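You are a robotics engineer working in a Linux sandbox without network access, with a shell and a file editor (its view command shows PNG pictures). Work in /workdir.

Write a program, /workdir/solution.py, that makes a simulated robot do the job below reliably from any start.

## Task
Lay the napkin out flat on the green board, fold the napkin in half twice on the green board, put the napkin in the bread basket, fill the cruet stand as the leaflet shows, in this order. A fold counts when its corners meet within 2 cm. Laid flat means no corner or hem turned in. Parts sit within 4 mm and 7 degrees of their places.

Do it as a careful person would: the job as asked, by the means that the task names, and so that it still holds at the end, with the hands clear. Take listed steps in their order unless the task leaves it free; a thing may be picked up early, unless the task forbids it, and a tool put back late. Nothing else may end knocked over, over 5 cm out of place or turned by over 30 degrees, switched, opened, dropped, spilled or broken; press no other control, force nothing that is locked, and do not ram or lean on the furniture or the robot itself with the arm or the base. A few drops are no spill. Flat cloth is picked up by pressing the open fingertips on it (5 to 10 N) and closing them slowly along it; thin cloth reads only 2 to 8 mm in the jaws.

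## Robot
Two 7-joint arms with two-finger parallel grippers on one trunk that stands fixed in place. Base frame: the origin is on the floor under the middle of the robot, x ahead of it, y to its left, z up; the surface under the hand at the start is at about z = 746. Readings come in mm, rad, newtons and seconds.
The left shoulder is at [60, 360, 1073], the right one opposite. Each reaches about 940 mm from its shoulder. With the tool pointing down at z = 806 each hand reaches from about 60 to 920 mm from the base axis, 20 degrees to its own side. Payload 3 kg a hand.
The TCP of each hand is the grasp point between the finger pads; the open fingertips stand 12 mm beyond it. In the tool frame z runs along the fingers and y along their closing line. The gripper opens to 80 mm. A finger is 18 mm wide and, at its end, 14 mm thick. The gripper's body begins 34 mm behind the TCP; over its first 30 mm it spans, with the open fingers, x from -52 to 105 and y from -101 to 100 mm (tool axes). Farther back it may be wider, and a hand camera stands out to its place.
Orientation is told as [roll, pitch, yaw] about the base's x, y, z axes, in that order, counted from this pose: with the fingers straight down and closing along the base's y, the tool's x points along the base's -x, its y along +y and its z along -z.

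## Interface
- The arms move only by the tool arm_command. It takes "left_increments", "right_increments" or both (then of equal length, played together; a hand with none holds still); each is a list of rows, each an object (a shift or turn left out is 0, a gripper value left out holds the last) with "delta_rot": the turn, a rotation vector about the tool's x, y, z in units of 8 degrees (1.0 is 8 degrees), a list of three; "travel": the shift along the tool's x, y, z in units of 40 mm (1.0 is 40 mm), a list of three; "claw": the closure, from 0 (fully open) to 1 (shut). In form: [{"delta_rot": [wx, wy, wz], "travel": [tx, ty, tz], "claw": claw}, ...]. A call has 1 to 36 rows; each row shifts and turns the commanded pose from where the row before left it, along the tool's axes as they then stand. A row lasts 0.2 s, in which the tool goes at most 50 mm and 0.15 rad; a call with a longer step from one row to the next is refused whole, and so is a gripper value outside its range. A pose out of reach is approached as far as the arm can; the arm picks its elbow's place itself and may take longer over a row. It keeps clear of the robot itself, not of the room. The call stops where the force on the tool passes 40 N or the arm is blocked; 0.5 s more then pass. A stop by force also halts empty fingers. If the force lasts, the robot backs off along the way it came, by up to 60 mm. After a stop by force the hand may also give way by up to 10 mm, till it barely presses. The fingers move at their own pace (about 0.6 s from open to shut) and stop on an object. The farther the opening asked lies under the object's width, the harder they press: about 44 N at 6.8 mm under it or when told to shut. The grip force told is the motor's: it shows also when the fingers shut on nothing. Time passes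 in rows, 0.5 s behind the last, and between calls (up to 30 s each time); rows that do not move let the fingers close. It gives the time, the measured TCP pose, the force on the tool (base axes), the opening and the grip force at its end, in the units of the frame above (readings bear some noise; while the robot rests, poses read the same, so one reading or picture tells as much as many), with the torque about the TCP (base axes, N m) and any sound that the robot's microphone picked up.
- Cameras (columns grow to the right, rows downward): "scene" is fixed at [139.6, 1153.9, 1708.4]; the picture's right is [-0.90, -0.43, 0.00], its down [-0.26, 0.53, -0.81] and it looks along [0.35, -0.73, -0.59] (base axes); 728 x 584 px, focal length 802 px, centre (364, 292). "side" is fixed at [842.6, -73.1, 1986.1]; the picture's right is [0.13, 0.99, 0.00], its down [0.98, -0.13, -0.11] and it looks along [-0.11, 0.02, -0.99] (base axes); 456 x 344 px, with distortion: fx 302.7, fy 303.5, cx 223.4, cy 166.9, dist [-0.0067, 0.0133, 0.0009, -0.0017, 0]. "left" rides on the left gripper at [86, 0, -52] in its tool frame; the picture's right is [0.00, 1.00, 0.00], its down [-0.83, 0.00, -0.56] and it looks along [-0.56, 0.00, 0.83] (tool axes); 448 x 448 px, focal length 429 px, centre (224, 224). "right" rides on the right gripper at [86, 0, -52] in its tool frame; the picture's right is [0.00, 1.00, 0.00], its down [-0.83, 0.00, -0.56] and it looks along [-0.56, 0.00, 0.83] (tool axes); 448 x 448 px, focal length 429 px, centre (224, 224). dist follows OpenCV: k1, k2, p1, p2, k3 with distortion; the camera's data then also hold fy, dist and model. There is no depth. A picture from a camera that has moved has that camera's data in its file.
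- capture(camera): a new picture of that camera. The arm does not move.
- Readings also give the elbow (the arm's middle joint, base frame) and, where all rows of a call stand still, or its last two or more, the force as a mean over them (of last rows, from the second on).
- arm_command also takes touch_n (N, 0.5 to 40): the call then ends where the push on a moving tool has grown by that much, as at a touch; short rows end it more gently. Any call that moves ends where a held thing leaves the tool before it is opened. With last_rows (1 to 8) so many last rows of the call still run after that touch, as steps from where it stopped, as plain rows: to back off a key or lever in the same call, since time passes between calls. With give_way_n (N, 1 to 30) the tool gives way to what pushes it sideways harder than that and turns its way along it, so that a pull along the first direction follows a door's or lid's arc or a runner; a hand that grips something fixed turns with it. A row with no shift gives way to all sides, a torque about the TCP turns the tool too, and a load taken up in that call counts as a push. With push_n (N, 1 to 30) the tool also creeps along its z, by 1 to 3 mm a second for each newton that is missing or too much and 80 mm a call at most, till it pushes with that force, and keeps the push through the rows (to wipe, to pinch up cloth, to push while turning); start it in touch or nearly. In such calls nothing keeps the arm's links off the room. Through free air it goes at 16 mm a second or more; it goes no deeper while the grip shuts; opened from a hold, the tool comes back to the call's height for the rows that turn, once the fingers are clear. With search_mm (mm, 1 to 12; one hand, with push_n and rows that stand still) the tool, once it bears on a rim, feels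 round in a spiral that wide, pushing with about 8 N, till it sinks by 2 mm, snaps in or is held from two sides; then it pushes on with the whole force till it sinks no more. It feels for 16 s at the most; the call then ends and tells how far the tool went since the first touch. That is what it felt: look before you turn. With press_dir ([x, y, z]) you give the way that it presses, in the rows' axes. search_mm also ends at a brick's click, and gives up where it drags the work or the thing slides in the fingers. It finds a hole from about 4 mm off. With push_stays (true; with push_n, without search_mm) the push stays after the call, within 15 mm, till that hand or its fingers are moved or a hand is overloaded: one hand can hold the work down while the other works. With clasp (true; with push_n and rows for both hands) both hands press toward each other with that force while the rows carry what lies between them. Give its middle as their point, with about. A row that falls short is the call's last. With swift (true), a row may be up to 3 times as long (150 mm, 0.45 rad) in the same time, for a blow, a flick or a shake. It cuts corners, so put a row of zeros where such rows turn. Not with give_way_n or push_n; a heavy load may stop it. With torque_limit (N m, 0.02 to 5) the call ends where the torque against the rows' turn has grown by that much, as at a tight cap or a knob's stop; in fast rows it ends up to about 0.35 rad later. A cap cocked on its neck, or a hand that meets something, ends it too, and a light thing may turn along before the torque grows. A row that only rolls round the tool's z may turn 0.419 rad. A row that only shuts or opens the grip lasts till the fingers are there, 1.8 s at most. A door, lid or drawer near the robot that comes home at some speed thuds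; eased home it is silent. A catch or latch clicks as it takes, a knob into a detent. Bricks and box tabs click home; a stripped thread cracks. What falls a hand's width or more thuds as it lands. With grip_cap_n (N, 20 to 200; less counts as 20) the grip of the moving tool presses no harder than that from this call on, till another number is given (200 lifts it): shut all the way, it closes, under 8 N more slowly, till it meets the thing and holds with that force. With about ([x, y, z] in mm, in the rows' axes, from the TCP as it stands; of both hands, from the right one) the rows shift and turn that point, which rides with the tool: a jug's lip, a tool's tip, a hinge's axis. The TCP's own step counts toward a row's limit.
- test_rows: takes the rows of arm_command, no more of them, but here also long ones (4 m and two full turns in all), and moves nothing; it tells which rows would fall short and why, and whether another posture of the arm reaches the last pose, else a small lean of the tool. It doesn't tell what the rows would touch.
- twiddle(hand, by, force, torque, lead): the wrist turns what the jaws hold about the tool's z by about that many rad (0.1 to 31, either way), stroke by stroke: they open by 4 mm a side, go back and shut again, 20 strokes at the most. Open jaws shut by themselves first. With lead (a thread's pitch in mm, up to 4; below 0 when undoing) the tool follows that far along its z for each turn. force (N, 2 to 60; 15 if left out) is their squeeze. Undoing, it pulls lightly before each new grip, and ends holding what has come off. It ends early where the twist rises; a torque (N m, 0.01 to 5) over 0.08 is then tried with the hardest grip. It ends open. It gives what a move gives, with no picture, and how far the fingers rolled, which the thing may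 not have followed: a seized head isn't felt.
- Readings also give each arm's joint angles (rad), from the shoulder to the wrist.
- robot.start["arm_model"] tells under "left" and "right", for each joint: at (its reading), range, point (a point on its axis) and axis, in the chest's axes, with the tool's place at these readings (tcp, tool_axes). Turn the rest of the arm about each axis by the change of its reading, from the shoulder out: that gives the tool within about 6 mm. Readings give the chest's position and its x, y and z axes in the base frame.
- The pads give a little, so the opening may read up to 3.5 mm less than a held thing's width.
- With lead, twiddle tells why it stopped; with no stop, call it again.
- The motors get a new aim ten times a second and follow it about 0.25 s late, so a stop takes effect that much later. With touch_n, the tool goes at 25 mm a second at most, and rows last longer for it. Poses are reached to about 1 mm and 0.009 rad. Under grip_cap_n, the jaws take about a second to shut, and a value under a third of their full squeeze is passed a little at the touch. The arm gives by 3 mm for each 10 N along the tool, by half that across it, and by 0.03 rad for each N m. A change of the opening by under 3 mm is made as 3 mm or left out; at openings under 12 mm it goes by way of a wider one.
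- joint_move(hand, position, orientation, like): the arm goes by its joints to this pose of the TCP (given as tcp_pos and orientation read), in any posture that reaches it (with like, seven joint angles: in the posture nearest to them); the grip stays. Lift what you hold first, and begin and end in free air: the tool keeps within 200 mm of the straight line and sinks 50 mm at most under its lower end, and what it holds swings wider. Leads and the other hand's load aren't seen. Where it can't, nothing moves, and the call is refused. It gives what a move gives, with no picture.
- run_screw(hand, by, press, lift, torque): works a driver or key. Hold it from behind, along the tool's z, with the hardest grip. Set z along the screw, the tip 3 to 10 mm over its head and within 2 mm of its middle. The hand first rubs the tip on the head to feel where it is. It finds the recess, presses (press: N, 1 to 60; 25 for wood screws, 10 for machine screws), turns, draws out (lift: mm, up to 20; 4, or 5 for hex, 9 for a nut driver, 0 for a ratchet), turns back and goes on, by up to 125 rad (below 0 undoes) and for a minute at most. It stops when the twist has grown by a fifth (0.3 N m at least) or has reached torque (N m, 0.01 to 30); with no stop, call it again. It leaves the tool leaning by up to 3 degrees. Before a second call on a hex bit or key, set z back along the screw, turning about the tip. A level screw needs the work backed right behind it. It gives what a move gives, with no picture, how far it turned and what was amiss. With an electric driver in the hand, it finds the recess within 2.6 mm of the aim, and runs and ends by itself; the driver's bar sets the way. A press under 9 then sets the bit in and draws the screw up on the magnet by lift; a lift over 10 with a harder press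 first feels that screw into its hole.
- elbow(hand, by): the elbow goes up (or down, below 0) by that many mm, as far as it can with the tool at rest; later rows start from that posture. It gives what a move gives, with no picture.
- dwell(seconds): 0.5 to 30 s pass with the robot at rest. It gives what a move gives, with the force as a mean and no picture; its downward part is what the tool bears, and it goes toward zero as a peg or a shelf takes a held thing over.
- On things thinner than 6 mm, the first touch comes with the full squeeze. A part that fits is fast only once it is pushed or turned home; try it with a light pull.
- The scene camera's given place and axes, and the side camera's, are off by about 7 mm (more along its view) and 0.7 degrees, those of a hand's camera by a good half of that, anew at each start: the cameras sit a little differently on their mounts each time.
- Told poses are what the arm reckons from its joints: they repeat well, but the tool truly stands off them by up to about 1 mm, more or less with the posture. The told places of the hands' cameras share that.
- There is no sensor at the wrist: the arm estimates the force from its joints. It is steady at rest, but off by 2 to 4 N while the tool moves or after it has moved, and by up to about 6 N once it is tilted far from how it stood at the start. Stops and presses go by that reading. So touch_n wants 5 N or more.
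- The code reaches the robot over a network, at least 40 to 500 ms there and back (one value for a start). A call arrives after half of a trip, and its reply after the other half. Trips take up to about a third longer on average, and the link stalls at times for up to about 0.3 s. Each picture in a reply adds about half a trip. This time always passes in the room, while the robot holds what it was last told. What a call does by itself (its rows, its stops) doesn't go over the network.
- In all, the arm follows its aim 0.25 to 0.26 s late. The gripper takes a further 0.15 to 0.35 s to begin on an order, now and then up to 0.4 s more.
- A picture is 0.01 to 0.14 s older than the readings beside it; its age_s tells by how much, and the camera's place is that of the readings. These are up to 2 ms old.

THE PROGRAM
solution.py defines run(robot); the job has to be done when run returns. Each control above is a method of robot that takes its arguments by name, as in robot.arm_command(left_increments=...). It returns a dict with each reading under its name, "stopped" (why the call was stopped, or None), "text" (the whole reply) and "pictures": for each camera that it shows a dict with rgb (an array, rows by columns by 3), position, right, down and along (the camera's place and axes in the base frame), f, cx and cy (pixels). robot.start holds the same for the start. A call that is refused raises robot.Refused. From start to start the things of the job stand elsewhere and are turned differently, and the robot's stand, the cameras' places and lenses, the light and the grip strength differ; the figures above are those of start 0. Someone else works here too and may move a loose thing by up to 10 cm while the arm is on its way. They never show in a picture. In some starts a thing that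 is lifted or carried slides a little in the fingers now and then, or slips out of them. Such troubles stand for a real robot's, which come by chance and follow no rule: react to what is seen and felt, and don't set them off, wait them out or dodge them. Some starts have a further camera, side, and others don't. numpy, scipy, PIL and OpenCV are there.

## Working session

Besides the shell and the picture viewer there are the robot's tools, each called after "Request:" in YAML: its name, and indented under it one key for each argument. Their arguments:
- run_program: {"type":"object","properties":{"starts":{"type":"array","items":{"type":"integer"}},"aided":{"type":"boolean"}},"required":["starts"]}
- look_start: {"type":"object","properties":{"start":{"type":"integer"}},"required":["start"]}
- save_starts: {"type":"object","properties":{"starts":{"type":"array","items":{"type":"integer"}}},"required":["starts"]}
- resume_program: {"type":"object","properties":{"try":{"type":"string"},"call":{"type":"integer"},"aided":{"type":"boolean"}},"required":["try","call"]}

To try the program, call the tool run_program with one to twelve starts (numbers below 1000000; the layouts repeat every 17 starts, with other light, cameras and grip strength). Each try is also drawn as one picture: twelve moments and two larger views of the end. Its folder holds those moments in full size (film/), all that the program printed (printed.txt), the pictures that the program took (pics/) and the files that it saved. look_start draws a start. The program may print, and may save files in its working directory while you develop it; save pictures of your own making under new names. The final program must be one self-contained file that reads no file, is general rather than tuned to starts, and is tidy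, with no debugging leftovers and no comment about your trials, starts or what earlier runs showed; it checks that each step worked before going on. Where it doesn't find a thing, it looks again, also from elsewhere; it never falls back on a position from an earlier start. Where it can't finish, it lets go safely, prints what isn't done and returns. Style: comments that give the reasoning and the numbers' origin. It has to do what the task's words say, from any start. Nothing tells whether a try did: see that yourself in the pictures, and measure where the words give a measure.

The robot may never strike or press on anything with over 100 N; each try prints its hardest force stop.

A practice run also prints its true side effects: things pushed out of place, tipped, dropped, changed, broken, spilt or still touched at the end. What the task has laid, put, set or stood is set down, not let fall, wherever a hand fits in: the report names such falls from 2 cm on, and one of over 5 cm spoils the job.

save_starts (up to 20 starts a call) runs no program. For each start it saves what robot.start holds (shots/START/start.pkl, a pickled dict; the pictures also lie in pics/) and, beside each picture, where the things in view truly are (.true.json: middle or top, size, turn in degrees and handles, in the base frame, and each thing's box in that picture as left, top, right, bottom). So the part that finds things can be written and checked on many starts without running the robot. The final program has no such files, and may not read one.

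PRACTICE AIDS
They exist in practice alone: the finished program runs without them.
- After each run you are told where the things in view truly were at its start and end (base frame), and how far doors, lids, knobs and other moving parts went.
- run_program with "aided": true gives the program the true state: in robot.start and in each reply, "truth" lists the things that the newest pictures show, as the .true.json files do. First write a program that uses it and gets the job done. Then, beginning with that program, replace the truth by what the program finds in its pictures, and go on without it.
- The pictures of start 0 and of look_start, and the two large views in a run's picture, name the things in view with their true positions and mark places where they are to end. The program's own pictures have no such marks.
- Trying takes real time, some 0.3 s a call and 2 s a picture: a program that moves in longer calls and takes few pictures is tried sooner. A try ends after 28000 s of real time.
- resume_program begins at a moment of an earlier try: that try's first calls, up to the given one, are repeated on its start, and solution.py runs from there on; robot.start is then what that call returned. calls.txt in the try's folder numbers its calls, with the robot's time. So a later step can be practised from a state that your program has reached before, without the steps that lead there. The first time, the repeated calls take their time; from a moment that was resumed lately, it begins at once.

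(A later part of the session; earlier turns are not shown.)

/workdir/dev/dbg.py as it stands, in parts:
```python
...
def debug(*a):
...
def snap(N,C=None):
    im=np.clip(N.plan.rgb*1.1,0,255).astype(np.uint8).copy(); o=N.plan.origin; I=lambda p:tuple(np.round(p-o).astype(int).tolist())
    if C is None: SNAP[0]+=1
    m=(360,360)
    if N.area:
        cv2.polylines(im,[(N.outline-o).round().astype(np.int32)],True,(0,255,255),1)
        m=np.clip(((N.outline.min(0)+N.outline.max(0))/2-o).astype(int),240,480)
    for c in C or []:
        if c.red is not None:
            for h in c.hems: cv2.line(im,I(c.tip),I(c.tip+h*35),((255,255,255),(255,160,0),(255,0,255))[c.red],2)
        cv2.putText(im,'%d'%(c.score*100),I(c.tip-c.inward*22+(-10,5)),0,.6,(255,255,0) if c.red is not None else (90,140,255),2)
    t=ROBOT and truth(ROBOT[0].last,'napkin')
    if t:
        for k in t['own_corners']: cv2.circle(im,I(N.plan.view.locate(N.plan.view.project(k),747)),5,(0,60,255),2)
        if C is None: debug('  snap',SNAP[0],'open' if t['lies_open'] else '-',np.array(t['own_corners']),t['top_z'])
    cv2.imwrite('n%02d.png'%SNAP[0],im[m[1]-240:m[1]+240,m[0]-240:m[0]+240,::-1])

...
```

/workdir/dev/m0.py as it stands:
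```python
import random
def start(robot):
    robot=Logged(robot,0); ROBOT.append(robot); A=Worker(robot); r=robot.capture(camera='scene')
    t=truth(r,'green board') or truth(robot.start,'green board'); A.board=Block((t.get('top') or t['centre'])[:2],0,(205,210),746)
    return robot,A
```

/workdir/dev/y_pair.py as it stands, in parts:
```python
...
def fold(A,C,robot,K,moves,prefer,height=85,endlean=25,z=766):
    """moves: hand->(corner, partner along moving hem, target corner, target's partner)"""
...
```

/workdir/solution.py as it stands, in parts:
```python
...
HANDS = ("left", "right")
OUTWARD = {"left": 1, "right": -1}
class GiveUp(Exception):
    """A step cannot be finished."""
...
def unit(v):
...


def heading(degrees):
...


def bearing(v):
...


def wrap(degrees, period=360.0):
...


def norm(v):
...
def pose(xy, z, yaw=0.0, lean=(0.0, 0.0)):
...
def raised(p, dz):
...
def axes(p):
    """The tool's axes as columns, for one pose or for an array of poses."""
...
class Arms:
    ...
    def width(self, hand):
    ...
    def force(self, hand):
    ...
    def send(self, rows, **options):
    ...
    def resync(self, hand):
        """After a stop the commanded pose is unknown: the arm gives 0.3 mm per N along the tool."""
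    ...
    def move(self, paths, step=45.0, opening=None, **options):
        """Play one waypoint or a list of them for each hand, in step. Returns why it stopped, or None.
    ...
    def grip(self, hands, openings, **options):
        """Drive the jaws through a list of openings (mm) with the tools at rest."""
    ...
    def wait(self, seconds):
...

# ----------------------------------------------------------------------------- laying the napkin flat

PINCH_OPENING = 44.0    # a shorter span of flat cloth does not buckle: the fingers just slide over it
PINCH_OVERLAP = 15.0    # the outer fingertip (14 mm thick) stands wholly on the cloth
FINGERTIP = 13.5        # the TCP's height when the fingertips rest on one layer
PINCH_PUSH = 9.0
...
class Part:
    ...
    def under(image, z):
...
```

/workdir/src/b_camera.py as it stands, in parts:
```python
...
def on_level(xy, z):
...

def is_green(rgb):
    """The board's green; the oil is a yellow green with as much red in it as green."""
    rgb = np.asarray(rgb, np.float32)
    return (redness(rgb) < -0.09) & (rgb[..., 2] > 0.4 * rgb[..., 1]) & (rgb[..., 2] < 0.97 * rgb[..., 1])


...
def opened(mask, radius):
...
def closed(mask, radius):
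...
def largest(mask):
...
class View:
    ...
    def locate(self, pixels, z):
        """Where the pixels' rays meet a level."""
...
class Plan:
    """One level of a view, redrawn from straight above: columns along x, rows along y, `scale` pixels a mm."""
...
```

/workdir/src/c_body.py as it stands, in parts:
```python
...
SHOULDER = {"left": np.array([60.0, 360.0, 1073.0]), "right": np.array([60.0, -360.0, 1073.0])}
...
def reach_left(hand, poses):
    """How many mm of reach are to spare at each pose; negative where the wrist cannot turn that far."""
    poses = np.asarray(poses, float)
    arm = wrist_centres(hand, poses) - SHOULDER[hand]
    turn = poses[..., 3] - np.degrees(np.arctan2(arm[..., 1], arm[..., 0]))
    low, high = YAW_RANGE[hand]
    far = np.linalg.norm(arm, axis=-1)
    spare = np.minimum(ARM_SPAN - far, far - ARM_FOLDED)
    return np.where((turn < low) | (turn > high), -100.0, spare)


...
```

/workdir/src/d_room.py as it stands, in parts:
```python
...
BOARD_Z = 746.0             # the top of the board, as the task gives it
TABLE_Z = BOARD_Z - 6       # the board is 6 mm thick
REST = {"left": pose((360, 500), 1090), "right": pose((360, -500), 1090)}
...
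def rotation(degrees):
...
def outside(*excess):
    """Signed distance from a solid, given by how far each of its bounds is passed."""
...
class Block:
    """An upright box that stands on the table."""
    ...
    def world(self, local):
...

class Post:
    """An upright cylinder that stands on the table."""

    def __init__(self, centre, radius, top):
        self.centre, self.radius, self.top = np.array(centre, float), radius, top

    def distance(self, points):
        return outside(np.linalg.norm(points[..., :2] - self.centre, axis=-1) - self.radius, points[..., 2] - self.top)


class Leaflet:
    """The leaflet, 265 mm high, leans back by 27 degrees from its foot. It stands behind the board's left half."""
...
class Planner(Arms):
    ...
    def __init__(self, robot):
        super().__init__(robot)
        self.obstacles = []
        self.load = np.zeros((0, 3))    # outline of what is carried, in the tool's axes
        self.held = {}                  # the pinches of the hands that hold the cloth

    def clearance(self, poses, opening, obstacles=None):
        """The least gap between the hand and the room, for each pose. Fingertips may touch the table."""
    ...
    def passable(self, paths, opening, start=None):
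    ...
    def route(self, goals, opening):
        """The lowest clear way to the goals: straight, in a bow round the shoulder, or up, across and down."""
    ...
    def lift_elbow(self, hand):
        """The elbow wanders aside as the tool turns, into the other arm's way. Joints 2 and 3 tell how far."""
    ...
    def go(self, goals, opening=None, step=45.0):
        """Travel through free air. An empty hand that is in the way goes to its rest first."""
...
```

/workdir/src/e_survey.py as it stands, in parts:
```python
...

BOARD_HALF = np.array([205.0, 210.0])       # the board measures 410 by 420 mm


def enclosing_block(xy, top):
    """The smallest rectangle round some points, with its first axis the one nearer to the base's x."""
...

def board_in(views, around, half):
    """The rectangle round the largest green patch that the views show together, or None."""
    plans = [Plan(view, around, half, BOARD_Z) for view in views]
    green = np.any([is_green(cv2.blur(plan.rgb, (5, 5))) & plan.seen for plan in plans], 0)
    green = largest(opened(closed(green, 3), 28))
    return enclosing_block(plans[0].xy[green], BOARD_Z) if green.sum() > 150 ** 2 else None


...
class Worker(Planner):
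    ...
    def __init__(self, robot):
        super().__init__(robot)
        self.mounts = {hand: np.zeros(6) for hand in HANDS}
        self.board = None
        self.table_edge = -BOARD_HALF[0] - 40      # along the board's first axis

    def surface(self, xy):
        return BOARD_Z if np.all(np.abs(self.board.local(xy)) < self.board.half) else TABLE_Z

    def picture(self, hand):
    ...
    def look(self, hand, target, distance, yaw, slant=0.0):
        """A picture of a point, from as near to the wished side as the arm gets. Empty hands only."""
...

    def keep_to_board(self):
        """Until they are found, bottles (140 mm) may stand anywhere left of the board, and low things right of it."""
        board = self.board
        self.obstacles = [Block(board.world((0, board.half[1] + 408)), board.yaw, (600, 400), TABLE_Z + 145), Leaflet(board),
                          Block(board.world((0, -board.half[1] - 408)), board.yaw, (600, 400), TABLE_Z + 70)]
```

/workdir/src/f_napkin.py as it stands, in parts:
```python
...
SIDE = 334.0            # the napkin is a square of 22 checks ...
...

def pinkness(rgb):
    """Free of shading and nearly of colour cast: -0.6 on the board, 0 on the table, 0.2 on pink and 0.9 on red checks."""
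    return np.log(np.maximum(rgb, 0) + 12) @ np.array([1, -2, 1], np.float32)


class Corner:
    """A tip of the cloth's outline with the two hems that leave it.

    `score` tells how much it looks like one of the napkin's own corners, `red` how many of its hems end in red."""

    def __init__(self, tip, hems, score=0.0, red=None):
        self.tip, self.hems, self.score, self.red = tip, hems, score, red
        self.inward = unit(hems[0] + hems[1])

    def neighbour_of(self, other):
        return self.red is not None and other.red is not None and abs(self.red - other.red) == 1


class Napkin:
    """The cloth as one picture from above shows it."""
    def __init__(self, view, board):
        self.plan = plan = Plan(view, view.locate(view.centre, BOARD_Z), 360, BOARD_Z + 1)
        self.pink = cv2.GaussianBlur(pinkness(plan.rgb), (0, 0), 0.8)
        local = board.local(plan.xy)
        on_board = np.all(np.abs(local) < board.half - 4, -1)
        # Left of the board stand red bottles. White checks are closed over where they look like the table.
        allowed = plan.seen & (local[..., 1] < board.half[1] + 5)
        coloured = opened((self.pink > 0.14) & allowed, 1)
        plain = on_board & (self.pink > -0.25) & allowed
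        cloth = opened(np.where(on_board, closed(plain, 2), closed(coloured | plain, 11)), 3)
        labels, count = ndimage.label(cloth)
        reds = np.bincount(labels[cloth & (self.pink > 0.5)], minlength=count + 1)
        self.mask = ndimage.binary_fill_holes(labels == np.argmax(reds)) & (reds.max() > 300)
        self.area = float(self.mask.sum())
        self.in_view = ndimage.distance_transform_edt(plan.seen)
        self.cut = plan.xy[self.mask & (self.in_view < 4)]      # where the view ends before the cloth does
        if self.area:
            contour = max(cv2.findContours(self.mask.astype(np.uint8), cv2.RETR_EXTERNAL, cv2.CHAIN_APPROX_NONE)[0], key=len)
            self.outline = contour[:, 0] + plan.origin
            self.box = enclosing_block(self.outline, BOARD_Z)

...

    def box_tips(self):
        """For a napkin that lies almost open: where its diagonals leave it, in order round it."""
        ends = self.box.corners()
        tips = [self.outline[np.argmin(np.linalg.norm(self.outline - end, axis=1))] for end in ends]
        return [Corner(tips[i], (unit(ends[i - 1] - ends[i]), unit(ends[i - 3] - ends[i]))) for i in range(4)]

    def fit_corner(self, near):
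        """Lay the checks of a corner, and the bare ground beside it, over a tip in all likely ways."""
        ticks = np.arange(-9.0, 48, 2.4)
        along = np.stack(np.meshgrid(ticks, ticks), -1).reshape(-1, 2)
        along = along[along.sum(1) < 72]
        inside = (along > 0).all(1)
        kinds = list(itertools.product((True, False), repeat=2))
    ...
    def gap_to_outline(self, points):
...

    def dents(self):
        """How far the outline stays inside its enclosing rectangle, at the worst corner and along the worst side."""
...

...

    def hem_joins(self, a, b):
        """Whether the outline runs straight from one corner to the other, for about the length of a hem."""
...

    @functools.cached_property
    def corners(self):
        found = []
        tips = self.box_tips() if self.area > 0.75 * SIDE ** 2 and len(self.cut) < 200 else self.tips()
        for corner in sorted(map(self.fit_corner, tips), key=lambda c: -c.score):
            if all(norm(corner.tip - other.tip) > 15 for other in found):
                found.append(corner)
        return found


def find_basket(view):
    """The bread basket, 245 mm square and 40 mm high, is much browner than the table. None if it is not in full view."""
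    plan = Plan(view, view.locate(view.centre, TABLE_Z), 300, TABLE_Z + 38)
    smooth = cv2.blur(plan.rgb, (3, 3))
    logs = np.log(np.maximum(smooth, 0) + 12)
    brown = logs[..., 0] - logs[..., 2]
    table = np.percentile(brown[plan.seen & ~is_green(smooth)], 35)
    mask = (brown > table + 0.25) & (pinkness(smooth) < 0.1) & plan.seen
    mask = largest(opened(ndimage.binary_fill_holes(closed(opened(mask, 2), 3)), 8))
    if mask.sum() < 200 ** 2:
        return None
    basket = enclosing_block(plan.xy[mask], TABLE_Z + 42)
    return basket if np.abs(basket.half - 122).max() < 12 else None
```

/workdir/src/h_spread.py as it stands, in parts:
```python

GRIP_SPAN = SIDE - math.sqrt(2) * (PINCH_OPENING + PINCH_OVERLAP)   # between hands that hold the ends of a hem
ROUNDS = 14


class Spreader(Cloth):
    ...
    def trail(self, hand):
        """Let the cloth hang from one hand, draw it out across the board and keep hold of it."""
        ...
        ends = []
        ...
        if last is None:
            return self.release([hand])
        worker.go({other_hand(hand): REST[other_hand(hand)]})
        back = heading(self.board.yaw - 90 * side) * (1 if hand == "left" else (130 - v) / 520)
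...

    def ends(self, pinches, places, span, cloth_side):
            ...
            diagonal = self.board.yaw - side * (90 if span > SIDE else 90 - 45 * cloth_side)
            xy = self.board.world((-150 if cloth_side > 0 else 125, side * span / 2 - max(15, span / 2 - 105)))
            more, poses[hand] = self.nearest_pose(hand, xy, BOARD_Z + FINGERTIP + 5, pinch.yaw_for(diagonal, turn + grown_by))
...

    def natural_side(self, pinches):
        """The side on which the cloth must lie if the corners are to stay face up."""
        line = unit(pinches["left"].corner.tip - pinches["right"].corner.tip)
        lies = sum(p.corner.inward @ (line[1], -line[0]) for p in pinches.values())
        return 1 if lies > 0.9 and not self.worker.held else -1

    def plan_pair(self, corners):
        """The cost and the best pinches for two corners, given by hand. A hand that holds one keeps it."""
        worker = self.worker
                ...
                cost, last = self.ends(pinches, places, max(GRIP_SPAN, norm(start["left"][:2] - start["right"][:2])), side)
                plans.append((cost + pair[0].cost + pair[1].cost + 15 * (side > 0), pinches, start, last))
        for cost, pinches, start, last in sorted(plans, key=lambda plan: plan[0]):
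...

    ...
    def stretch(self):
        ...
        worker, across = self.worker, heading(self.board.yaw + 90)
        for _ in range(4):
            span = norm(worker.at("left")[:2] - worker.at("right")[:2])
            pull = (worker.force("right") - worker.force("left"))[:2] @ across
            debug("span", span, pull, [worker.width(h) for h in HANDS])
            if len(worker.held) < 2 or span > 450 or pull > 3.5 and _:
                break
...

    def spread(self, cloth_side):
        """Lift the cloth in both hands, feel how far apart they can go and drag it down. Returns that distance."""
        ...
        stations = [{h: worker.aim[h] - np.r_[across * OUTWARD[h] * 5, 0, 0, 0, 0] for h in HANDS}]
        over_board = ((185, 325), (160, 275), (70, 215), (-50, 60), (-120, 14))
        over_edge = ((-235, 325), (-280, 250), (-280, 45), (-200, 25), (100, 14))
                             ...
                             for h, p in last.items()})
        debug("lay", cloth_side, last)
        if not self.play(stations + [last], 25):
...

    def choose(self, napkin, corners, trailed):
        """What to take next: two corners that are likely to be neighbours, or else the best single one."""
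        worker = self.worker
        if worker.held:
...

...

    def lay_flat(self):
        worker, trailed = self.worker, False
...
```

View /workdir/view/a.png

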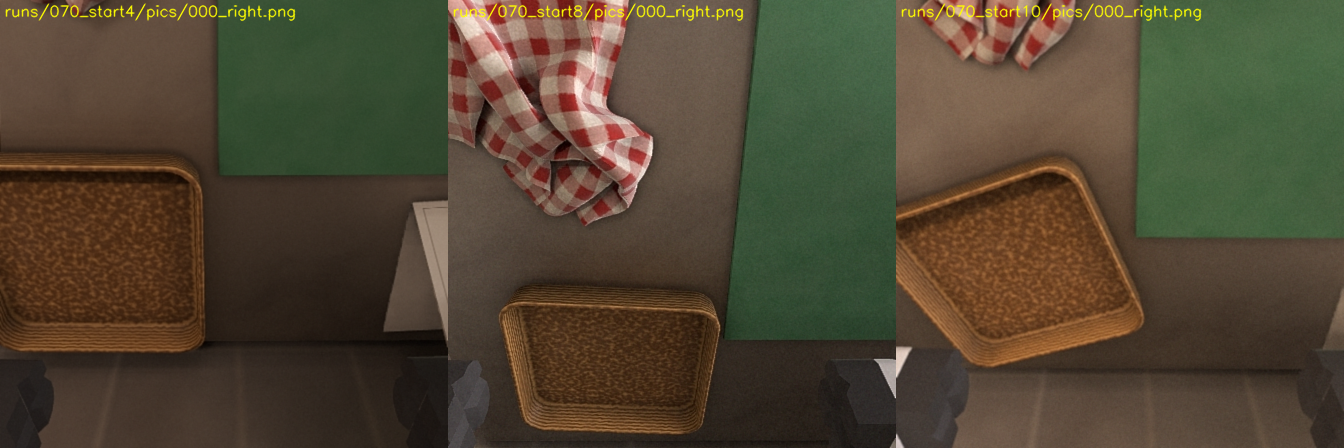

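```bash
cd /workdir && python3 - <<'P'
p='src/c_body.py'; s=open(p).read()
s=s.replace('''    """How many mm of reach are to spare at each pose; negative where the wrist cannot turn that far."""''','''    """How many mm of reach are to spare at each pose; none at all where the wrist cannot turn that far."""''')
s=s.replace("-100.0, spare)","-1000.0, spare)"); open(p,'w').write(s)

p='src/d_room.py'; s=open(p).read()
s=s.replace('''class Post:''','''class Basket(Block):
    """An open box with walls 15 mm thick."""

    def distance(self, points):
        beyond = (np.abs(self.local(points)) - self.half).max(-1)
        return outside(beyond, -15 - beyond, points[..., 2] - self.top)


class Post:''')
s=s.replace('''    def corners(self):
        return self.world''','''    def covers(self, xy, margin=0.0):
        return np.all(np.abs(self.local(xy)) < self.half + margin, -1)

    def corners(self):
        return self.world''')
s=s.replace("self.held = {}                  # the pinches of the hands that hold the cloth","self.held = {}                  # the hands that hold the cloth, with their pinches")
open(p,'w').write(s)

p='src/e_survey.py'; s=open(p).read()
s=s.replace('''        self.board = None
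''','''        self.board = self.basket = None
''')
s=s.replace('''        return BOARD_Z if np.all(np.abs(self.board.local(xy)) < self.board.half) else TABLE_Z
''','''        if self.basket and self.basket.covers(xy):
            return BASKET_Z
        return BOARD_Z if self.board.covers(xy) else TABLE_Z
''')
s=s.replace('''BOARD_HALF = np.array([205.0, 210.0])       # the board measures 410 by 420 mm
''','''BOARD_HALF = np.array([205.0, 210.0])       # the board measures 410 by 420 mm
BASKET_Z = TABLE_Z + 5                      # the floor of the bread basket
''')
i=s.index('    def keep_to_board')
s=s[:i]+'''    def keep_to_board(self):
        """Until they are found, bottles (140 mm) may stand anywhere left of the board, and low things right of it."""
        board = self.board
        self.obstacles = [Block(board.world((0, board.half[1] + 400)), board.yaw, (600, 400), TABLE_Z + 145), Leaflet(board),
                          self.basket or Block(board.world((0, -board.half[1] - 400)), board.yaw, (600, 400), TABLE_Z + 70)]

    def locate_basket(self):
        spots = [self.basket.centre] if self.basket else []
        for spot in [*spots, *self.board.world([(250, -360), (150, -360), (250, -260), (250, -450), (0, -360), (100, 0)])]:
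            with contextlib.suppress(GiveUp):
                if basket := find_basket(self.look("right", on_level(spot, TABLE_Z + 20), 500, 170)):
                    debug("basket", basket.centre, basket.yaw, basket.half)
                    self.basket = basket
                    return self.keep_to_board()
        raise GiveUp("the bread basket is not to be seen")

    def feel_table_edge(self):
        """Touch the table's front with the shut fingers; the outer one stands 14 mm before the TCP."""
        def spot(u, z):
            return pose(self.board.world((u, -60)), z, self.board.yaw + 90)
        for start in (self.table_edge - 34, self.table_edge - 70):
            if self.go({"right": spot(start, TABLE_Z + 50)}, 0) or self.move({"right": spot(start, TABLE_Z + 2)}, 5, touch_n=8):
                self.move({"right": spot(start, TABLE_Z + 50)}, 15)
                continue
            touched = self.move({"right": spot(-self.board.half[0] - 20, TABLE_Z + 2)}, 3, touch_n=6)
            edge = self.board.local(self.at("right"))[0] + 14
            debug("edge", edge, self.force("right"), touched)
            self.move({"right": [spot(edge - 24, TABLE_Z + 2), spot(edge - 24, TABLE_Z + 60)]}, 15)
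            if touched:
                self.table_edge = edge
                return
        raise GiveUp("the table's front edge is not to be felt")
'''
s=s.replace('''def board_in(''','''def find_basket(view):
    """The bread basket, 245 mm square and 40 mm high, is much browner than the table. None if it is not in full view."""
    plan = Plan(view, view.locate(view.centre, TABLE_Z), 300, TABLE_Z + 38)
    smooth = cv2.blur(plan.rgb, (3, 3))
    logs = np.log(np.maximum(smooth, 0) + 12)
    brown = logs[..., 0] - logs[..., 2]
    table = np.percentile(brown[plan.seen & ~is_green(smooth)], 35)
    mask = (brown > table + 0.25) & (pinkness(smooth) < 0.1) & plan.seen
    mask = largest(opened(ndimage.binary_fill_holes(closed(opened(mask, 2), 3)), 8))
    if mask.sum() < 200 ** 2:
        return None
    box = enclosing_block(plan.xy[mask], TABLE_Z + 42)
    return Basket(box.centre, box.yaw, box.half, box.top) if np.abs(box.half - 122).max() < 12 else None


def board_in(''',1)
open(p,'w').write(s)

p='src/f_napkin.py'; s=open(p).read()
i=s.index('def pinkness'); j=s.index('class Corner'); pink=s[i:j]; s=s[:i]+s[j:]
s=s[:s.index('\n\ndef find_basket')]
i=s.index('    def box_tips'); j=s.index('    def fit_corner')
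s=s[:i]+'''    @functools.cached_property
    def quad(self):
        """Where lines fitted to the outline's four sides meet: far left, near left, near right and far right."""
        local, lines = self.box.local(self.outline) / self.box.half, []
        for axis, sign in ((1, 1), (0, -1), (1, -1), (0, 1)):
            side = self.outline[(sign * local[:, axis] > 0.6) & (np.abs(local[:, 1 - axis]) < 0.75)]
            if len(side) < 40:
                return self.box.corners()
            dx, dy, x, y = cv2.fitLine(side.astype(np.float32), cv2.DIST_HUBER, 0, 0.01, 0.01).ravel()
            lines.append((-dy, dx, y * dx - x * dy))
        lines = np.array(lines, float)
        return np.array([np.linalg.lstsq(lines[[i - 1, i], :2], lines[[i - 1, i], 2], rcond=None)[0] for i in range(4)])

    def quad_tips(self):
        """For a napkin that lies almost open: the outline's points nearest to the quad's corners."""
        ends = self.quad
        tips = [self.outline[np.argmin(np.linalg.norm(self.outline - end, axis=1))] for end in ends]
        return [Corner(tips[i], (unit(ends[i - 1] - ends[i]), unit(ends[i - 3] - ends[i]))) for i in range(4)]

'''+s[j:]
i=s.index('    def dents'); j=s.index('    def hem_joins')
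s=s[:i]+'''    def sides(self):
        """The lengths of the quad's left, near, right and far side."""
        return np.linalg.norm(self.quad - np.roll(self.quad, -1, 0), axis=1)

    def dents(self):
        """How far the outline stays from each of the quad's corners, and from its sides at the worst place."""
        along = np.linspace(self.quad, np.roll(self.quad, 1, 0), 12)[2:-2]
        return self.gap_to_outline(self.quad), self.gap_to_outline(along).max()

    def lies_open(self):
        """No hem is turned in, which would shorten two sides by at least a check."""
        return self.area > 0.94 * SIDE ** 2 and self.sides().min() > SIDE - 11 and self.dents()[1] < 12

'''+s[j:]
s=s.replace("self.box_tips()","self.quad_tips()")
s=s.replace('''        local = board.local(plan.xy)
        on_board = np.all(np.abs(local) < board.half - 4, -1)
''','''        on_board = board.covers(plan.xy, -4)
''').replace("(local[..., 1] < board.half[1] + 5)","(board.local(plan.xy)[..., 1] < board.half[1] + 5)")
open(p,'w').write(s)
p='src/b_camera.py'; s=open(p).read()
s=s.replace("def is_green(",pink+"def is_green("); open(p,'w').write(s)
P
cat > src/g_handle.py <<'E'


# ----------------------------------------------------------------------------- handling the napkin

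PINCH_OPENING = 46.0    # a shorter span of flat cloth does not buckle: the fingers just slide over it
PINCH_OVERLAP = 15.0    # the outer fingertip (14 mm thick) stands wholly on the cloth
FINGERTIP = 13.5        # the TCP's height when the fingertips rest on one layer


def backed(p, distance):
    """The pose drawn back along its own fingers."""
    return p - np.r_[axes(p)[:, 2] * distance, 0, 0, 0]


def reaching(hand, p):
    """The pose, leaning as far as it takes to bring the wrist neither too far from the shoulder nor too near."""
    p = p.copy()
    while -999 < reach_left(hand, p) < 15 and norm(p[4:]) < 60:
        away = p[:2] - SHOULDER[hand][:2]
        p[4:] += 3 * unit(away) * (1 if norm(away) > 450 else -1)
    return p


def by_tip(xy, z, yaw, lean, way, opening):
    """The pose that has the end of one finger's pad at a point, with the other finger toward `way`."""
    p = pose((0, 0), 0, yaw, lean)
    _, across, along = axes(p).T
    p[:3] = np.r_[xy, z] + across * np.sign(across[:2] @ way) * opening / 2 - along * 12
    return p


class Pinch:
    """Where and how a hand takes a corner: `inward` points from the outer finger to the inner one."""

    def __init__(self, corner, p, inward, opening, cost):
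        self.corner, self.pose, self.inward, self.opening, self.cost = corner, p, inward, opening, cost

    def lifted(self):
        """The pose once the jaws have shut toward the inner finger and the corner is off the table."""
        return self.pose + np.r_[self.inward * self.opening / 2, 25, 0, 0, 0]

    def yaw_for(self, diagonal, turn=0.0):
        """The yaw that points the corner's diagonal along a bearing, once the cloth as a whole has turned."""
        return self.pose[3] + turn + wrap(diagonal - bearing(self.corner.inward) - turn)


class Cloth:
    """Seeing the napkin, taking it, letting it go, smoothing it and sliding it."""

    def __init__(self, worker):
        self.worker, self.board = worker, worker.board
        self.missed = []                                # the poses of the pinches that have just failed
        self.place = self.board.world((-80, -350))      # where to look for the napkin first

    def see(self):
        """The napkin from above, by a free hand. It is searched for if it is not where it was left."""
        worker = self.worker
        hand = "left" if "right" in worker.held else "right"
        if not worker.held:
            worker.go({"left": REST["left"]})
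        for spot in [self.place, *self.board.world([(0, 0), (-80, -350), (200, -360), (-200, -100), (200, 0)])]:
            napkin = None
            with contextlib.suppress(GiveUp):
                for _ in range(3):
                    # The fingers cover the picture's near corners, so the napkin is kept toward its far side.
                    napkin = Napkin(worker.look(hand, on_level(spot - (70, 0), BOARD_Z), 550, -180 * OUTWARD[hand]), self.board)
                    snap(napkin)
                    if napkin.area:
                        self.place = (napkin.outline.min(0) + napkin.outline.max(0)) / 2
                    if worker.held or not len(napkin.cut):
                        break
                    spot = self.place + 35 * unit(napkin.cut.mean(0) - self.place) * (norm(self.place - spot) < 45)
            if napkin and napkin.area:
                return napkin
            if worker.held:
                self.let_go(list(worker.held))
                return self.see()
        raise GiveUp("the napkin is not to be seen")

    def feasible(self, hand, poses, opening):
        """Within reach, clear of the room, and not so far across that the forearm would bar the other arm."""
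        good = (reach_left(hand, poses) > 10) & (poses[:, 1] * OUTWARD[hand] > -230)
        if good.any():
            good[good] = self.worker.clearance(poses[good], opening) > 6
        return good

    def uneven(self, xy, inward, opening):
        """The cost of a place where the two fingertips do not stand on one level."""
        tips = [xy + inward * (opening / 2 + reach) for reach in (0, 12)] + [xy - inward * (opening / 2 + 12)]
        if min(self.board.local(tip)[0] for tip in tips) < self.worker.table_edge + 3:
            return math.inf
        return 80 * (len({self.worker.surface(tip) for tip in tips}) > 1)

    def pinches(self, hand, corner):
        """All ways to pinch a corner, the best first: upright and along its diagonal. After a miss, open wider."""
        found, opening = [], PINCH_OPENING + 10 * any(norm(p[:2] - corner.tip) < 70 for p in self.missed)
        for slant, overlap in [(0, PINCH_OVERLAP / 2)] + [(slant, PINCH_OVERLAP) for slant in (0, 15, -15, 30, -30, 45, -45)]:
            inward = heading(bearing(corner.inward) + slant)
            edge = corner.tip + heading(bearing(inward) - 90) * 20 * slant / 45
            xy = edge + inward * (overlap + opening / 2)
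            cost = 0.5 * abs(slant) + 2 * (PINCH_OVERLAP - overlap) + self.uneven(xy, inward, opening)
            cost += sum(25 * (norm(p[:2] - xy) < 30) + 40 * (norm(p[:2] - xy) < 3) for p in self.missed)
            for half_turns, lean in itertools.product((-2, -1, 0, 1), (0, 8, -8, 16, -16, 24, -24, 32, -32)):
                yaw = wrap(bearing(inward) - 90, 180) + 180 * half_turns
                p = pose(xy, self.worker.surface(xy) + FINGERTIP + abs(lean) / 12, yaw, heading(yaw) * lean)
                found.append(Pinch(corner, p, inward, opening, cost + 1.5 * abs(lean)))
        good = self.feasible(hand, np.array([f.pose for f in found]), opening) & [f.cost < math.inf for f in found]
        return sorted(itertools.compress(found, good), key=lambda f: f.cost)

    def nearest_pose(self, hand, xy, z, yaw):
        """The cost and the pose at a point that comes nearest to upright with the wanted yaw."""
        leans = [(0, 0)] + [heading(a) * k for k in (11, 22, 33) for a in range(0, 360, 45)]
        for turns in ((0, 12, -12, 25, -25), (40, -40, 60, -60), (90, -90, 130, -130, 180, -180)):
            found = [(0.5 * abs(turn) + norm(lean), pose(xy, z, yaw + turn, lean)) for turn in turns for lean in leans]
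            good = self.feasible(hand, np.array([p for _, p in found]), PINCH_OPENING)
            if good.any():
                return min(itertools.compress(found, good), key=lambda f: f[0])
        return math.inf, None

    def press_on(self, poses, opening):
        """Set the fingertips on the cloth and let them settle evenly. A strong push would overshoot on its way in."""
        worker = self.worker
        stopped = (worker.go({h: backed(p, 60) for h, p in poses.items()}, opening) or
                   worker.move({h: backed(p, 3) for h, p in poses.items()}, 15) or
                   worker.grip(poses, [opening] * 9, push_n=6, give_way_n=1, grip_cap_n=20))
        if stopped:
            debug("press stopped", stopped[:70], poses)
            self.back_off(poses)
        return not stopped

    def back_off(self, hands):
        self.worker.move({h: backed(self.worker.aim[h], 55) for h in hands}, 20)

    def take(self, pinches, one_layer):
        """Close the pressed fingertips along the cloth. The tools follow, so that the inner fingers stay put."""
        worker, rows = self.worker, {}
        if self.press_on({h: p.pose for h, p in pinches.items()}, max(p.opening for p in pinches.values())):
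            for hand, pinch in pinches.items():
                follow = (axes(pinch.pose).T @ np.r_[pinch.inward, 0] * pinch.opening / 2 / 12 / 40).tolist()
                closing = [{"claw": 1 - w / 80, "travel": follow} for w in np.linspace(pinch.opening, 0, 13)[1:]]
                rows[hand] = [{}] * 2 + closing + [{"claw": 1.0}] * 2
            worker.send(rows, push_n=11)
            for hand in pinches:
                worker.resync(hand)
            worker.held.update(pinches)
            debug("take", max(p.opening for p in pinches.values()), 11, {h: (p.corner.tip, p.corner.score, p.pose, worker.width(h)) for h, p in pinches.items()})
            self.play([{h: raised(worker.aim[h], 25) for h in pinches}], 12)
            if len(worker.held) == 2 and one_layer:
                # One layer reads up to 2.6 mm in the jaws.
                self.release([hand for hand in pinches if worker.width(hand) > 2.75])
        self.missed += [p.pose for hand, p in pinches.items() if hand not in worker.held]

    def play(self, stations, step=30.0, **options):
        """Move the holding hands through a list of poses. False if one was stopped or has lost the cloth."""
        worker = self.worker
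        paths = {h: [station[h] for station in stations] for h in stations[0]}
        stopped = worker.move(paths, step, **options) if worker.passable(paths, 0) else "no clear way"
        lost = [hand for hand in worker.held if not 0.5 < worker.width(hand) < 25]
        for hand in lost:
            del worker.held[hand]
        if stopped or lost:
            debug("play", str(stopped)[:60], lost, {h: worker.at(h) for h in stations[0]})
        return not stopped and not lost

    def release(self, hands):
        """Set the fingertips down and open them so that the outer finger strokes the corner out again."""
        worker, rows, level = self.worker, {}, True
        if not hands:
            return
        worker.move({h: raised(worker.aim[h], BOARD_Z + FINGERTIP + 3 - worker.aim[h][2]) for h in hands}, 15)
        for hand in hands:
            pinch, p = worker.held.pop(hand), worker.aim[hand]
            inward = rotation(p[3] - pinch.pose[3]) @ pinch.inward
            level &= self.uneven(p[:2] - inward * pinch.opening / 2, inward, pinch.opening) == 0
            follow = (axes(p).T @ np.r_[-inward, 0] * pinch.opening / 2 / 8 / 40).tolist()
            opening = [{"claw": 1 - w / 80, "travel": follow} for w in np.linspace(0, pinch.opening, 9)[1:]]
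            rows[hand] = [{"claw": 1.0}] * 3 + opening + [{}] * 2
        # Across the board's edge a pressed fingertip would catch.
        worker.send(rows, **({"push_n": 4} if level else {}))
        for hand in hands:
            worker.resync(hand)
        self.back_off(hands)

    def let_go(self, hands):
        """Set the cloth down anyhow: straight below the hands if that is on the board, or else near its middle."""
        worker = self.worker
        if not hands:
            return
        below = all(self.board.covers(worker.aim[h][:2], -30) for h in hands)
        down = {h: reaching(h, pose(worker.aim[h][:2] if below else self.board.world((-60, OUTWARD[h] * 125 * (len(hands) - 1) - 50)),
                                    BOARD_Z + FINGERTIP + 12, worker.aim[h][3])) for h in hands}
        if worker.route(down, PINCH_OPENING) is None:
            down = {h: raised(worker.aim[h], min(0.0, BOARD_Z + 50 - worker.aim[h][2])) for h in hands}
        worker.go(down, step=25)
        worker.grip(hands, [10, 20, 30, 40, 40])
        for hand in hands:
            del worker.held[hand]
        self.place = np.mean([worker.aim[h][:2] for h in hands], 0)
        worker.move({h: reaching(h, raised(worker.aim[h], 60)) for h in hands}, 20)

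    def smooth(self, corner):
        """Turn a curled corner out. Tilted, the inner finger holds the cloth while the outer one opens over the flap."""
        worker, plans = self.worker, []
        heel, out = corner.tip + corner.inward * 44, -corner.inward
        for hand, half_turns, lean in itertools.product(HANDS, (-1, 0, 1), (0, 10, -10, 20, -20)):
            yaw = wrap(bearing(out) - 90, 180) + 180 * half_turns
            path = np.array([by_tip(heel, worker.surface(heel) + high + abs(lean) / 7, yaw, out * tilt + heading(yaw) * lean, out, opening + 28)
                             for high, tilt, opening in ((40, 14, 6), (6, 14, 6), (-0.5, 14, 6), (-0.5, 7, 22), (-0.5, 4, 28), (0, -3, 28))])
            if self.feasible(hand, path, 28).all():
                plans.append((2 * abs(lean) + abs(yaw + 45 * OUTWARD[hand]) / 10 + 10 * (hand == "left"), hand, path))
        debug("smooth", corner.tip, len(plans))
        if plans and self.uneven(heel + out * 28, corner.inward, 28) == 0:
            _, hand, path = min(plans, key=lambda plan: plan[0])
            if not (worker.go({hand: path[0]}, 6) or worker.move({hand: path[1]}, 12) or
                    worker.move({hand: path[2:]}, 3.5, [6, 6, 22, 28, 28])):
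                worker.wait(0.5)
            self.back_off([hand])

    def slide(self, spots, pivot, goal, turn, opening=80):
        """Press on the cloth at a spot for each hand and drag it, so that `pivot` comes to `goal` and it turns round that."""
        worker, tracks = self.worker, {}
        for hand, spot in spots.items():
            # Two hands keep their cameras outward; a single one ends with its fingers across the board.
            for yaw in (-90 * OUTWARD[hand],) if len(spots) == 2 else sorted((0, 180, 90), key=lambda y: abs(y - turn / 2 - 45) + 99 * (y == 90)):
                track = np.array([pose(pivot + (goal - pivot) * part + rotation(turn * part) @ (spot - pivot), BOARD_Z + FINGERTIP + 1,
                                       self.board.yaw + yaw + turn * (part - 1)) for part in np.linspace(0, 1, 7)])
                if hand not in tracks and self.feasible(hand, track, opening).all():
                    tracks[hand] = track
        debug("slide", pivot, goal, turn, list(tracks))
        if len(tracks) < len(spots) or not self.press_on({h: track[0] for h, track in tracks.items()}, opening):
            return False
        stopped = worker.move({h: track[1:] - track[0] + worker.aim[h] for h, track in tracks.items()}, 12, push_n=8)
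        self.back_off(spots)
        self.place = goal + rotation(turn) @ (self.place - pivot)
        return not stopped
E
python3 - <<'P'
p='/workdir/src/h_spread.py'; s=open(p).read()
s=s.replace('''

GRIP_SPAN''','''

# ----------------------------------------------------------------------------- laying the napkin flat

GRIP_SPAN''',1)
s=s.replace("ROUNDS = 14","ROUNDS = 14\nCURLED, TURNED_IN = 11.0, 18.0      # how far a corner's outline stays back: up to 7 mm when flat, 22 mm standing upright")
s=s.replace("return self.release([hand])","return self.let_go([hand])").replace("            self.release([hand])\n","            self.let_go([hand])\n")
s=s.replace("xy = self.board.world((-150 if cloth_side > 0 else 125, side","xy = self.board.world((-135 if cloth_side > 0 else 115, side")
i=s.index('    def natural_side'); j=s.index('    def plan_pair')
s=s[:i]+'''    def natural_side(self, pinches):
        """The side on which the cloth must lie if the corners are to stay face up, judged by those that still lie."""
        worker = self.worker
        left, right = (worker.aim[h][:2] if h in worker.held else pinches[h].corner.tip for h in HANDS)
        lies = np.mean([p.corner.inward for h, p in pinches.items() if h not in worker.held], 0)
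        return 1 if lies @ heading(bearing(left - right) - 90) > -0.3 else -1

'''+s[j:]
s=s.replace(" + pair[1].cost + 15 * (side > 0), pinches"," + pair[1].cost, pinches")
i=s.index('        over_board = '); j=s.index('        debug("lay"')
s=s[:i]+'''        # The lower hem touches the board while the hands already move along it, so that it is drawn out and not tucked under.
        for u, high in ((185, 325), (160, 275), (70, 215), (-45, 60), (-100, 14)):
            stations.append({h: reaching(h, np.r_[p[:2] + ahead * (u * cloth_side - board.local(p)[0]), p[2] + high, p[3], p[4:] * (high < 20)])
                             for h, p in last.items()})
'''+s[j:]
s=s.replace('''            if len(worker.held) < 2 or span > 450 or pull > 3.5 and _:''','''            if len(worker.held) < 2 or span > 450 or tries and pull > 3.5:''').replace("        for _ in range(4):\n            span","        for tries in range(4):\n            span")
s=s.replace("def choose(self, napkin, corners, trailed):","def choose(self, napkin, trailed):").replace('''or else the best single one."""
        worker = self.worker''','''or else the best single one."""
        worker, corners = self.worker, napkin.corners''')
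i=s.index('    def lay_flat')
s=s[:i]+'''    def open_further(self, napkin, trailed):
        """One more step toward flat. Returns whether the cloth now trails from one hand."""
        worker, before = self.worker, list(self.worker.held)
        pinches = self.choose(napkin, trailed) if len(self.missed) < 3 or not before else None
        if pinches:
            side = self.natural_side(pinches | worker.held) if len(pinches | worker.held) == 2 else 1
            self.take(pinches, one_layer=not trailed and len(self.missed) < 3)
            if len(worker.held) < 2 and (before or len(pinches) == 2 or not worker.held):
                return trailed and bool(worker.held)
        elif trailed or not before:
            self.missed = []
            self.let_go(before)
            return False
        self.missed = []
        if len(worker.held) == 2:
            span = self.spread(side)
            if span:
                # Opposite corners leave a triangle: one hand keeps hold while the other goes for its tip.
                self.release(["right"] if span > SIDE else HANDS)
                for hand in worker.held:
                    worker.lift_elbow(hand)
                return False
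            if len(worker.held) == 2:
                self.let_go(HANDS)
        for hand in list(worker.held):
            self.trail(hand)
        return bool(worker.held)

    def lay_flat(self):
        """Open the napkin, turn curled corners out and see that all of it lies on the board."""
        worker, board, trailed, smoothed = self.worker, self.board, False, 0
        for _ in range(ROUNDS):
            napkin = self.see()
            snap(napkin, napkin.corners)
            debug("t", worker.now["time"], "area", napkin.area / SIDE ** 2, list(worker.held), [(c.score, c.red) for c in napkin.corners[:4]],
                  (napkin.sides(), napkin.dents()) if napkin.area > 0.8 * SIDE ** 2 else "")
            if not worker.held and napkin.lies_open():
                dents, middle, goal = napkin.dents()[0], napkin.quad.mean(0), board.world((-10, -15))
                if not board.covers(napkin.quad, 2).all() and norm(goal - middle) > 12:
                    self.slide({"right": middle + unit(goal - middle) * 70}, middle, goal, board.yaw - napkin.box.yaw)
                    continue
                if dents.max() > (CURLED, 14, math.inf)[smoothed]:
                    for corner in itertools.compress(napkin.quad_tips(), dents > CURLED):
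                        self.smooth(corner)
                    smoothed += 1
                    continue
                if dents.max() < TURNED_IN and board.covers(napkin.quad, 8).all():
                    return napkin
            trailed, smoothed = self.open_further(napkin, trailed), 0
        self.let_go(list(worker.held))
        raise GiveUp("the napkin does not lie flat")
'''
open(p,'w').write(s)
P
cat > src/h_then_fold.py <<'E'


# ----------------------------------------------------------------------------- folding and serving

HALF = 165.0            # a folded side: the fold itself takes up 2 mm
FOLD_PLAY = 8.5         # a layer that misses by 17 mm makes the outline longer by half of that


def is_folded(napkin, long_side):
    """Whether the outline is that of a napkin folded once (the long side is whole) or twice, with its layers in line."""
    sides, (corners, along) = napkin.sides(), napkin.dents()
    short, long = sorted((sides[::2], sides[1::2]), key=sum)
    debug("folded?", sides, corners, along, napkin.area / HALF / long_side)
    return (along < 12 and corners.max() < 26 and np.all(np.abs(short - HALF) < FOLD_PLAY) and
            np.all(np.abs(long - long_side - 2) < (FOLD_PLAY if long_side == HALF else 14)))


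class Folder(Spreader):
    """A pinch from above leaves too long a tail for an exact fold. So the hem is slid a little over the table's
    front edge and taken by its faces, with all of its layers."""

    def on_edge(self, u, v):
        return self.board.world((self.worker.table_edge + u, v))

    def overhang(self, xy):
        return self.worker.table_edge - self.board.local(xy)[..., 0]

    def scoop(self, spots, way):
        """Bring the near finger up under the overhanging cloth and close the far one on it. `spots` are the v's."""
        worker, yaws = self.worker, {h: bearing(way) - 90 * OUTWARD[h] for h in spots}

        def at(before, high, tilt, opening=79):
            return {h: by_tip(self.on_edge(-before, v), TABLE_Z + high, yaws[h], way * tilt, way, opening) for h, v in spots.items()}

        def along(*stations):
            return {h: [station[h] for station in stations] for h in spots}
        # The tilt keeps the far finger 7 mm and more above the cloth all the way.
        stopped = (worker.go(at(30, 30, 21), 79) or worker.move(along(at(30, -19, 21), at(7, -19, 21)), 10) or
                   worker.move(along(at(3, -9, 29), at(3, -2, 34), at(3, 6, 35)), 5) or
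                   worker.move(at(3, 6, 35, 0), 4, [79, 0]) or worker.grip(spots, [0] * 4, grip_cap_n=20))
        debug("scoop", stopped, [worker.width(h) for h in spots])
        if not stopped and all(0.5 < worker.width(h) < 8 for h in spots):
            worker.held.update(dict.fromkeys(spots))
            return yaws
        worker.move({h: worker.aim[h] + np.r_[way * 10, 5, 0, 0, 0] for h in spots}, 4, [0, 40])
        self.back_off(spots)
        return None

    def fold_over(self, starts, ends):
        """Take the overhanging hem at a point for each hand, and lay it on the points opposite."""
        worker = self.worker
        way = unit(np.mean([ends[h] - starts[h] for h in starts], 0))
        yaws = self.scoop({h: self.board.local(xy)[1] for h, xy in starts.items()}, way)
        if yaws is None:
            return
        # What lies in the jaws reaches beyond the fingertips' place once it is let go.
        tails = {h: self.overhang(xy) - 4 for h, xy in starts.items()}
        lengths = {h: norm(ends[h] - starts[h]) for h in starts}

        def at(hand, distance, high, tilt, opening=0):
            xy = starts[hand] + (ends[hand] - starts[hand]) * distance / lengths[hand]
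            return by_tip(xy, BOARD_Z + high, yaws[hand], way * tilt, way, opening)

        def arc(hand, angle, slack, tilt):
            """On a bow round the fold line, a little inside the cloth's length so that the lower half stays put."""
            along, high = heading(angle) * (lengths[hand] / 2 - tails[hand] - 6) * (1 - slack)
            return at(hand, lengths[hand] / 2 + 6 - along, 10 + high, tilt)
        bow = ((15, 0, 35), (35, 0.03, 30), (60, 0.05, 20), (85, 0.07, 10), (110, 0.12, 0), (135, 0.14, -5), (155, 0.1, -10))
        if (self.play([{h: arc(h, *station) for h in starts} for station in bow], 18) and
                self.play([{h: at(h, lengths[h] - tails[h] - 1, 14, -10) for h in starts}], 8)):
            worker.move({h: at(h, lengths[h] - tails[h] - 1, 14, -5, 50) for h in starts}, 5, [0, 50])
            worker.grip(starts, [50] * 2)
            worker.held.clear()
            worker.move({h: raised(worker.aim[h], 50) for h in starts}, 20)
        self.let_go(list(worker.held))
        self.place = np.mean([ends[h] * 0.75 + starts[h] * 0.25 for h in starts], 0)

    def fold_once(self, napkin):
        """Fold the flat napkin's near half onto its far half. Returns the strip, or None if it must be laid flat anew."""
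        for _ in range(8):
            far_left, near_left, near_right, far_right = napkin.quad
            hem, turn = (near_left + near_right) / 2, wrap(self.board.yaw + 90 - bearing(near_left - near_right))
            if np.all(np.abs(self.overhang(napkin.quad[1:3]) - 19) < 5.5) and abs(self.board.local(hem)[1] + 33) < 14:
                parts = {"left": 0.1, "right": 0.9}
                self.fold_over({h: near_left + (near_right - near_left) * part for h, part in parts.items()},
                               {h: far_left + (far_right - far_left) * part for h, part in parts.items()})
            else:
                spots = {h: hem + rotation(self.board.yaw - turn) @ (95, 115 * OUTWARD[h]) for h in HANDS}
                if not self.slide(spots, hem, self.on_edge(-19, -33), turn, opening=0):
                    return None
            napkin = self.see()
            if is_folded(napkin, SIDE):
                return napkin
            if not napkin.lies_open():
                return None
        return None

    def fold_again(self, strip):
        """Turn the strip's open side to the left and fold its near half over. Returns the packet, or None."""
        opens = heading(self.board.yaw)
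        for _ in range(8):
            # Going round from the far end of the open side.
            first = max(range(4), key=lambda i: (strip.quad[i] + strip.quad[i - 3] - 2 * strip.quad.mean(0)) @ opens)
            far_open, near_open, near_shut, far_shut = np.roll(strip.quad, -first, 0)
            end, way = (near_open + near_shut) / 2, unit(far_open + far_shut - near_open - near_shut)
            turn, opens = wrap(self.board.yaw - bearing(way)), heading(self.board.yaw + 90)
            if abs(turn) < 4 and abs(self.overhang(near_open * 0.75 + near_shut * 0.25) - 20) < 5 and abs(self.board.local(end)[1] + 50) < 40:
                # The open side's two layers can part, so the hand holds them a quarter of the way in.
                self.fold_over({"right": near_open * 0.76 + near_shut * 0.24}, {"right": far_open * 0.76 + far_shut * 0.24})
            elif not self.slide({"right": strip.quad.mean(0)}, strip.quad.mean(0),
                                self.on_edge(norm(end - strip.quad.mean(0)) - 20, -50), turn * 1.03):
                return None
            strip = self.see()
            if is_folded(strip, HALF):
                return strip
            if not is_folded(strip, SIDE):
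                return None
        return None

    def lower_into_basket(self, length, reach):
        """The packet hangs `length` below the fingertips; laid along a diagonal, its tip lies `reach` beyond the middle."""
        worker, basket, plans = self.worker, self.worker.basket, []
        stations = ((reach - 35, length + 55, 35), (reach - 35, length - 5, 35), (reach - 60, length - 30, 35),
                    (reach - 0.55 * length, 0.62 * length, 30), (reach - 0.85 * length, 0.27 * length, 18), (reach - length + 3, 16, 10))
        for quarter in range(-2, 2):
            way, yaw = heading(basket.yaw + 45 + 90 * quarter), basket.yaw + 135 + 90 * quarter
            leans = [reaching("right", by_tip(basket.centre + way * far, BASKET_Z + high, yaw, way * tilt, way, 0))[4:] for far, high, tilt in stations]
            path = [by_tip(basket.centre + way * far, BASKET_Z + high, yaw, lean, way, 0) for (far, high, _), lean in zip(stations, leans)]
            path.append(by_tip(basket.centre + way * (reach - length - 10), BASKET_Z + 16, yaw, leans[-1] - way * 2, way, 34))
            if reach_left("right", np.array(path)).min() > 4 and worker.clearance(np.array(path), 0).min() > 4:
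                plans.append((sum(map(norm, leans)) + abs(yaw - 90) / 10, path))
        debug("basket plans", [plan[0] for plan in plans])
        if not plans:
            raise GiveUp("the hand does not reach into the bread basket")
        over, *down, opened_up = min(plans, key=lambda plan: plan[0])[1]
        if self.play([{"right": over}], 25) and self.play([{"right": p} for p in down], 13):
            worker.move({"right": opened_up}, 4, [0, 34])
            worker.grip(["right"], [34] * 3)
            worker.held.clear()
            worker.move({"right": reaching("right", raised(worker.aim["right"], 70))}, 15)
        self.place = worker.aim["right"][:2]

    def serve(self, packet):
        """Take the packet by the corner where its four layers end, and lay it in the basket. True once it is seen there."""
        worker, loose = self.worker, heading(self.board.yaw + 45)
        for _ in range(8):
            middle = packet.quad.mean(0)
            tip = max(packet.quad, key=lambda corner: (corner - middle) @ loose)
            turn, reach, loose = wrap(self.board.yaw + 180 - bearing(tip - middle)), norm(tip - middle), -heading(self.board.yaw)
            if abs(turn) < 7 and abs(self.overhang(tip) - 32) < 6:
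                v, length, way = self.board.local(tip)[1], 2 * reach - self.overhang(tip) + 4, heading(self.board.yaw)
                if yaws := self.scoop({"right": v}, way):
                    lift = [{"right": by_tip(self.on_edge(u, v), BOARD_Z + high, yaws["right"], way * tilt, way, 0)}
                            for u, high, tilt in ((5, 44, 35), (50, 134, 25), (110, length + 55, 15))]
                    if self.play(lift, 20):
                        self.lower_into_basket(length, reach)
                    self.let_go(list(worker.held))
            else:
                if not self.slide({"right": middle}, middle, self.on_edge(reach - 32, -60), turn * 1.02):
                    return False
                worker.locate_basket()
            packet = self.see()
            debug("in basket", worker.basket.local(packet.quad), packet.sides())
            if worker.basket.covers(packet.outline, -4).all():
                return packet.sides().min() > HALF - 25 and packet.sides().max() < HALF + 20
            if not is_folded(packet, HALF):
                return False
        return False

    def fold_and_serve(self):
        """Whatever slips or misses its mark, the napkin is laid flat again and the steps are made anew."""
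        for _ in range(ATTEMPTS):
            strip = self.fold_once(self.lay_flat())
            packet = strip and self.fold_again(strip)
            if packet and self.serve(packet):
                return
        raise GiveUp("the napkin does not lie folded in the basket")
E
sed -i 's/^FOLD_PLAY = 8.5 .*/&\nATTEMPTS = 2/' src/h_then_fold.py
cat > dev/m1.py <<'E'
def run(robot):
    robot,A=start(robot)
    A.obstacles=[Block((700,0),0,(450,900),900)]; A.go({'left':REST['left']}); A.keep_to_board()
    try:
        A.locate_basket(); A.feel_table_edge(); C=Folder(A); C.fold_and_serve(); debug('DONE',A.now['time'])
    except GiveUp as e: debug('GIVEUP',e)
E
sed -i "s/'open' if t\['lies_open'\] else '-'/t['lies_open']/" dev/dbg.py; dev/exp.sh dev/m0.py dev/m1.py; ls src; python3 -m pyflakes solution.py 2>&1 | head
```

```text
a_motion.py
b_camera.py
c_body.py
d_room.py
e_survey.py
f_napkin.py
g_handle.py
h_spread.py
h_then_fold.py
i_parts.py
j_cruet.py
python3.13: No module named pyflakes
```

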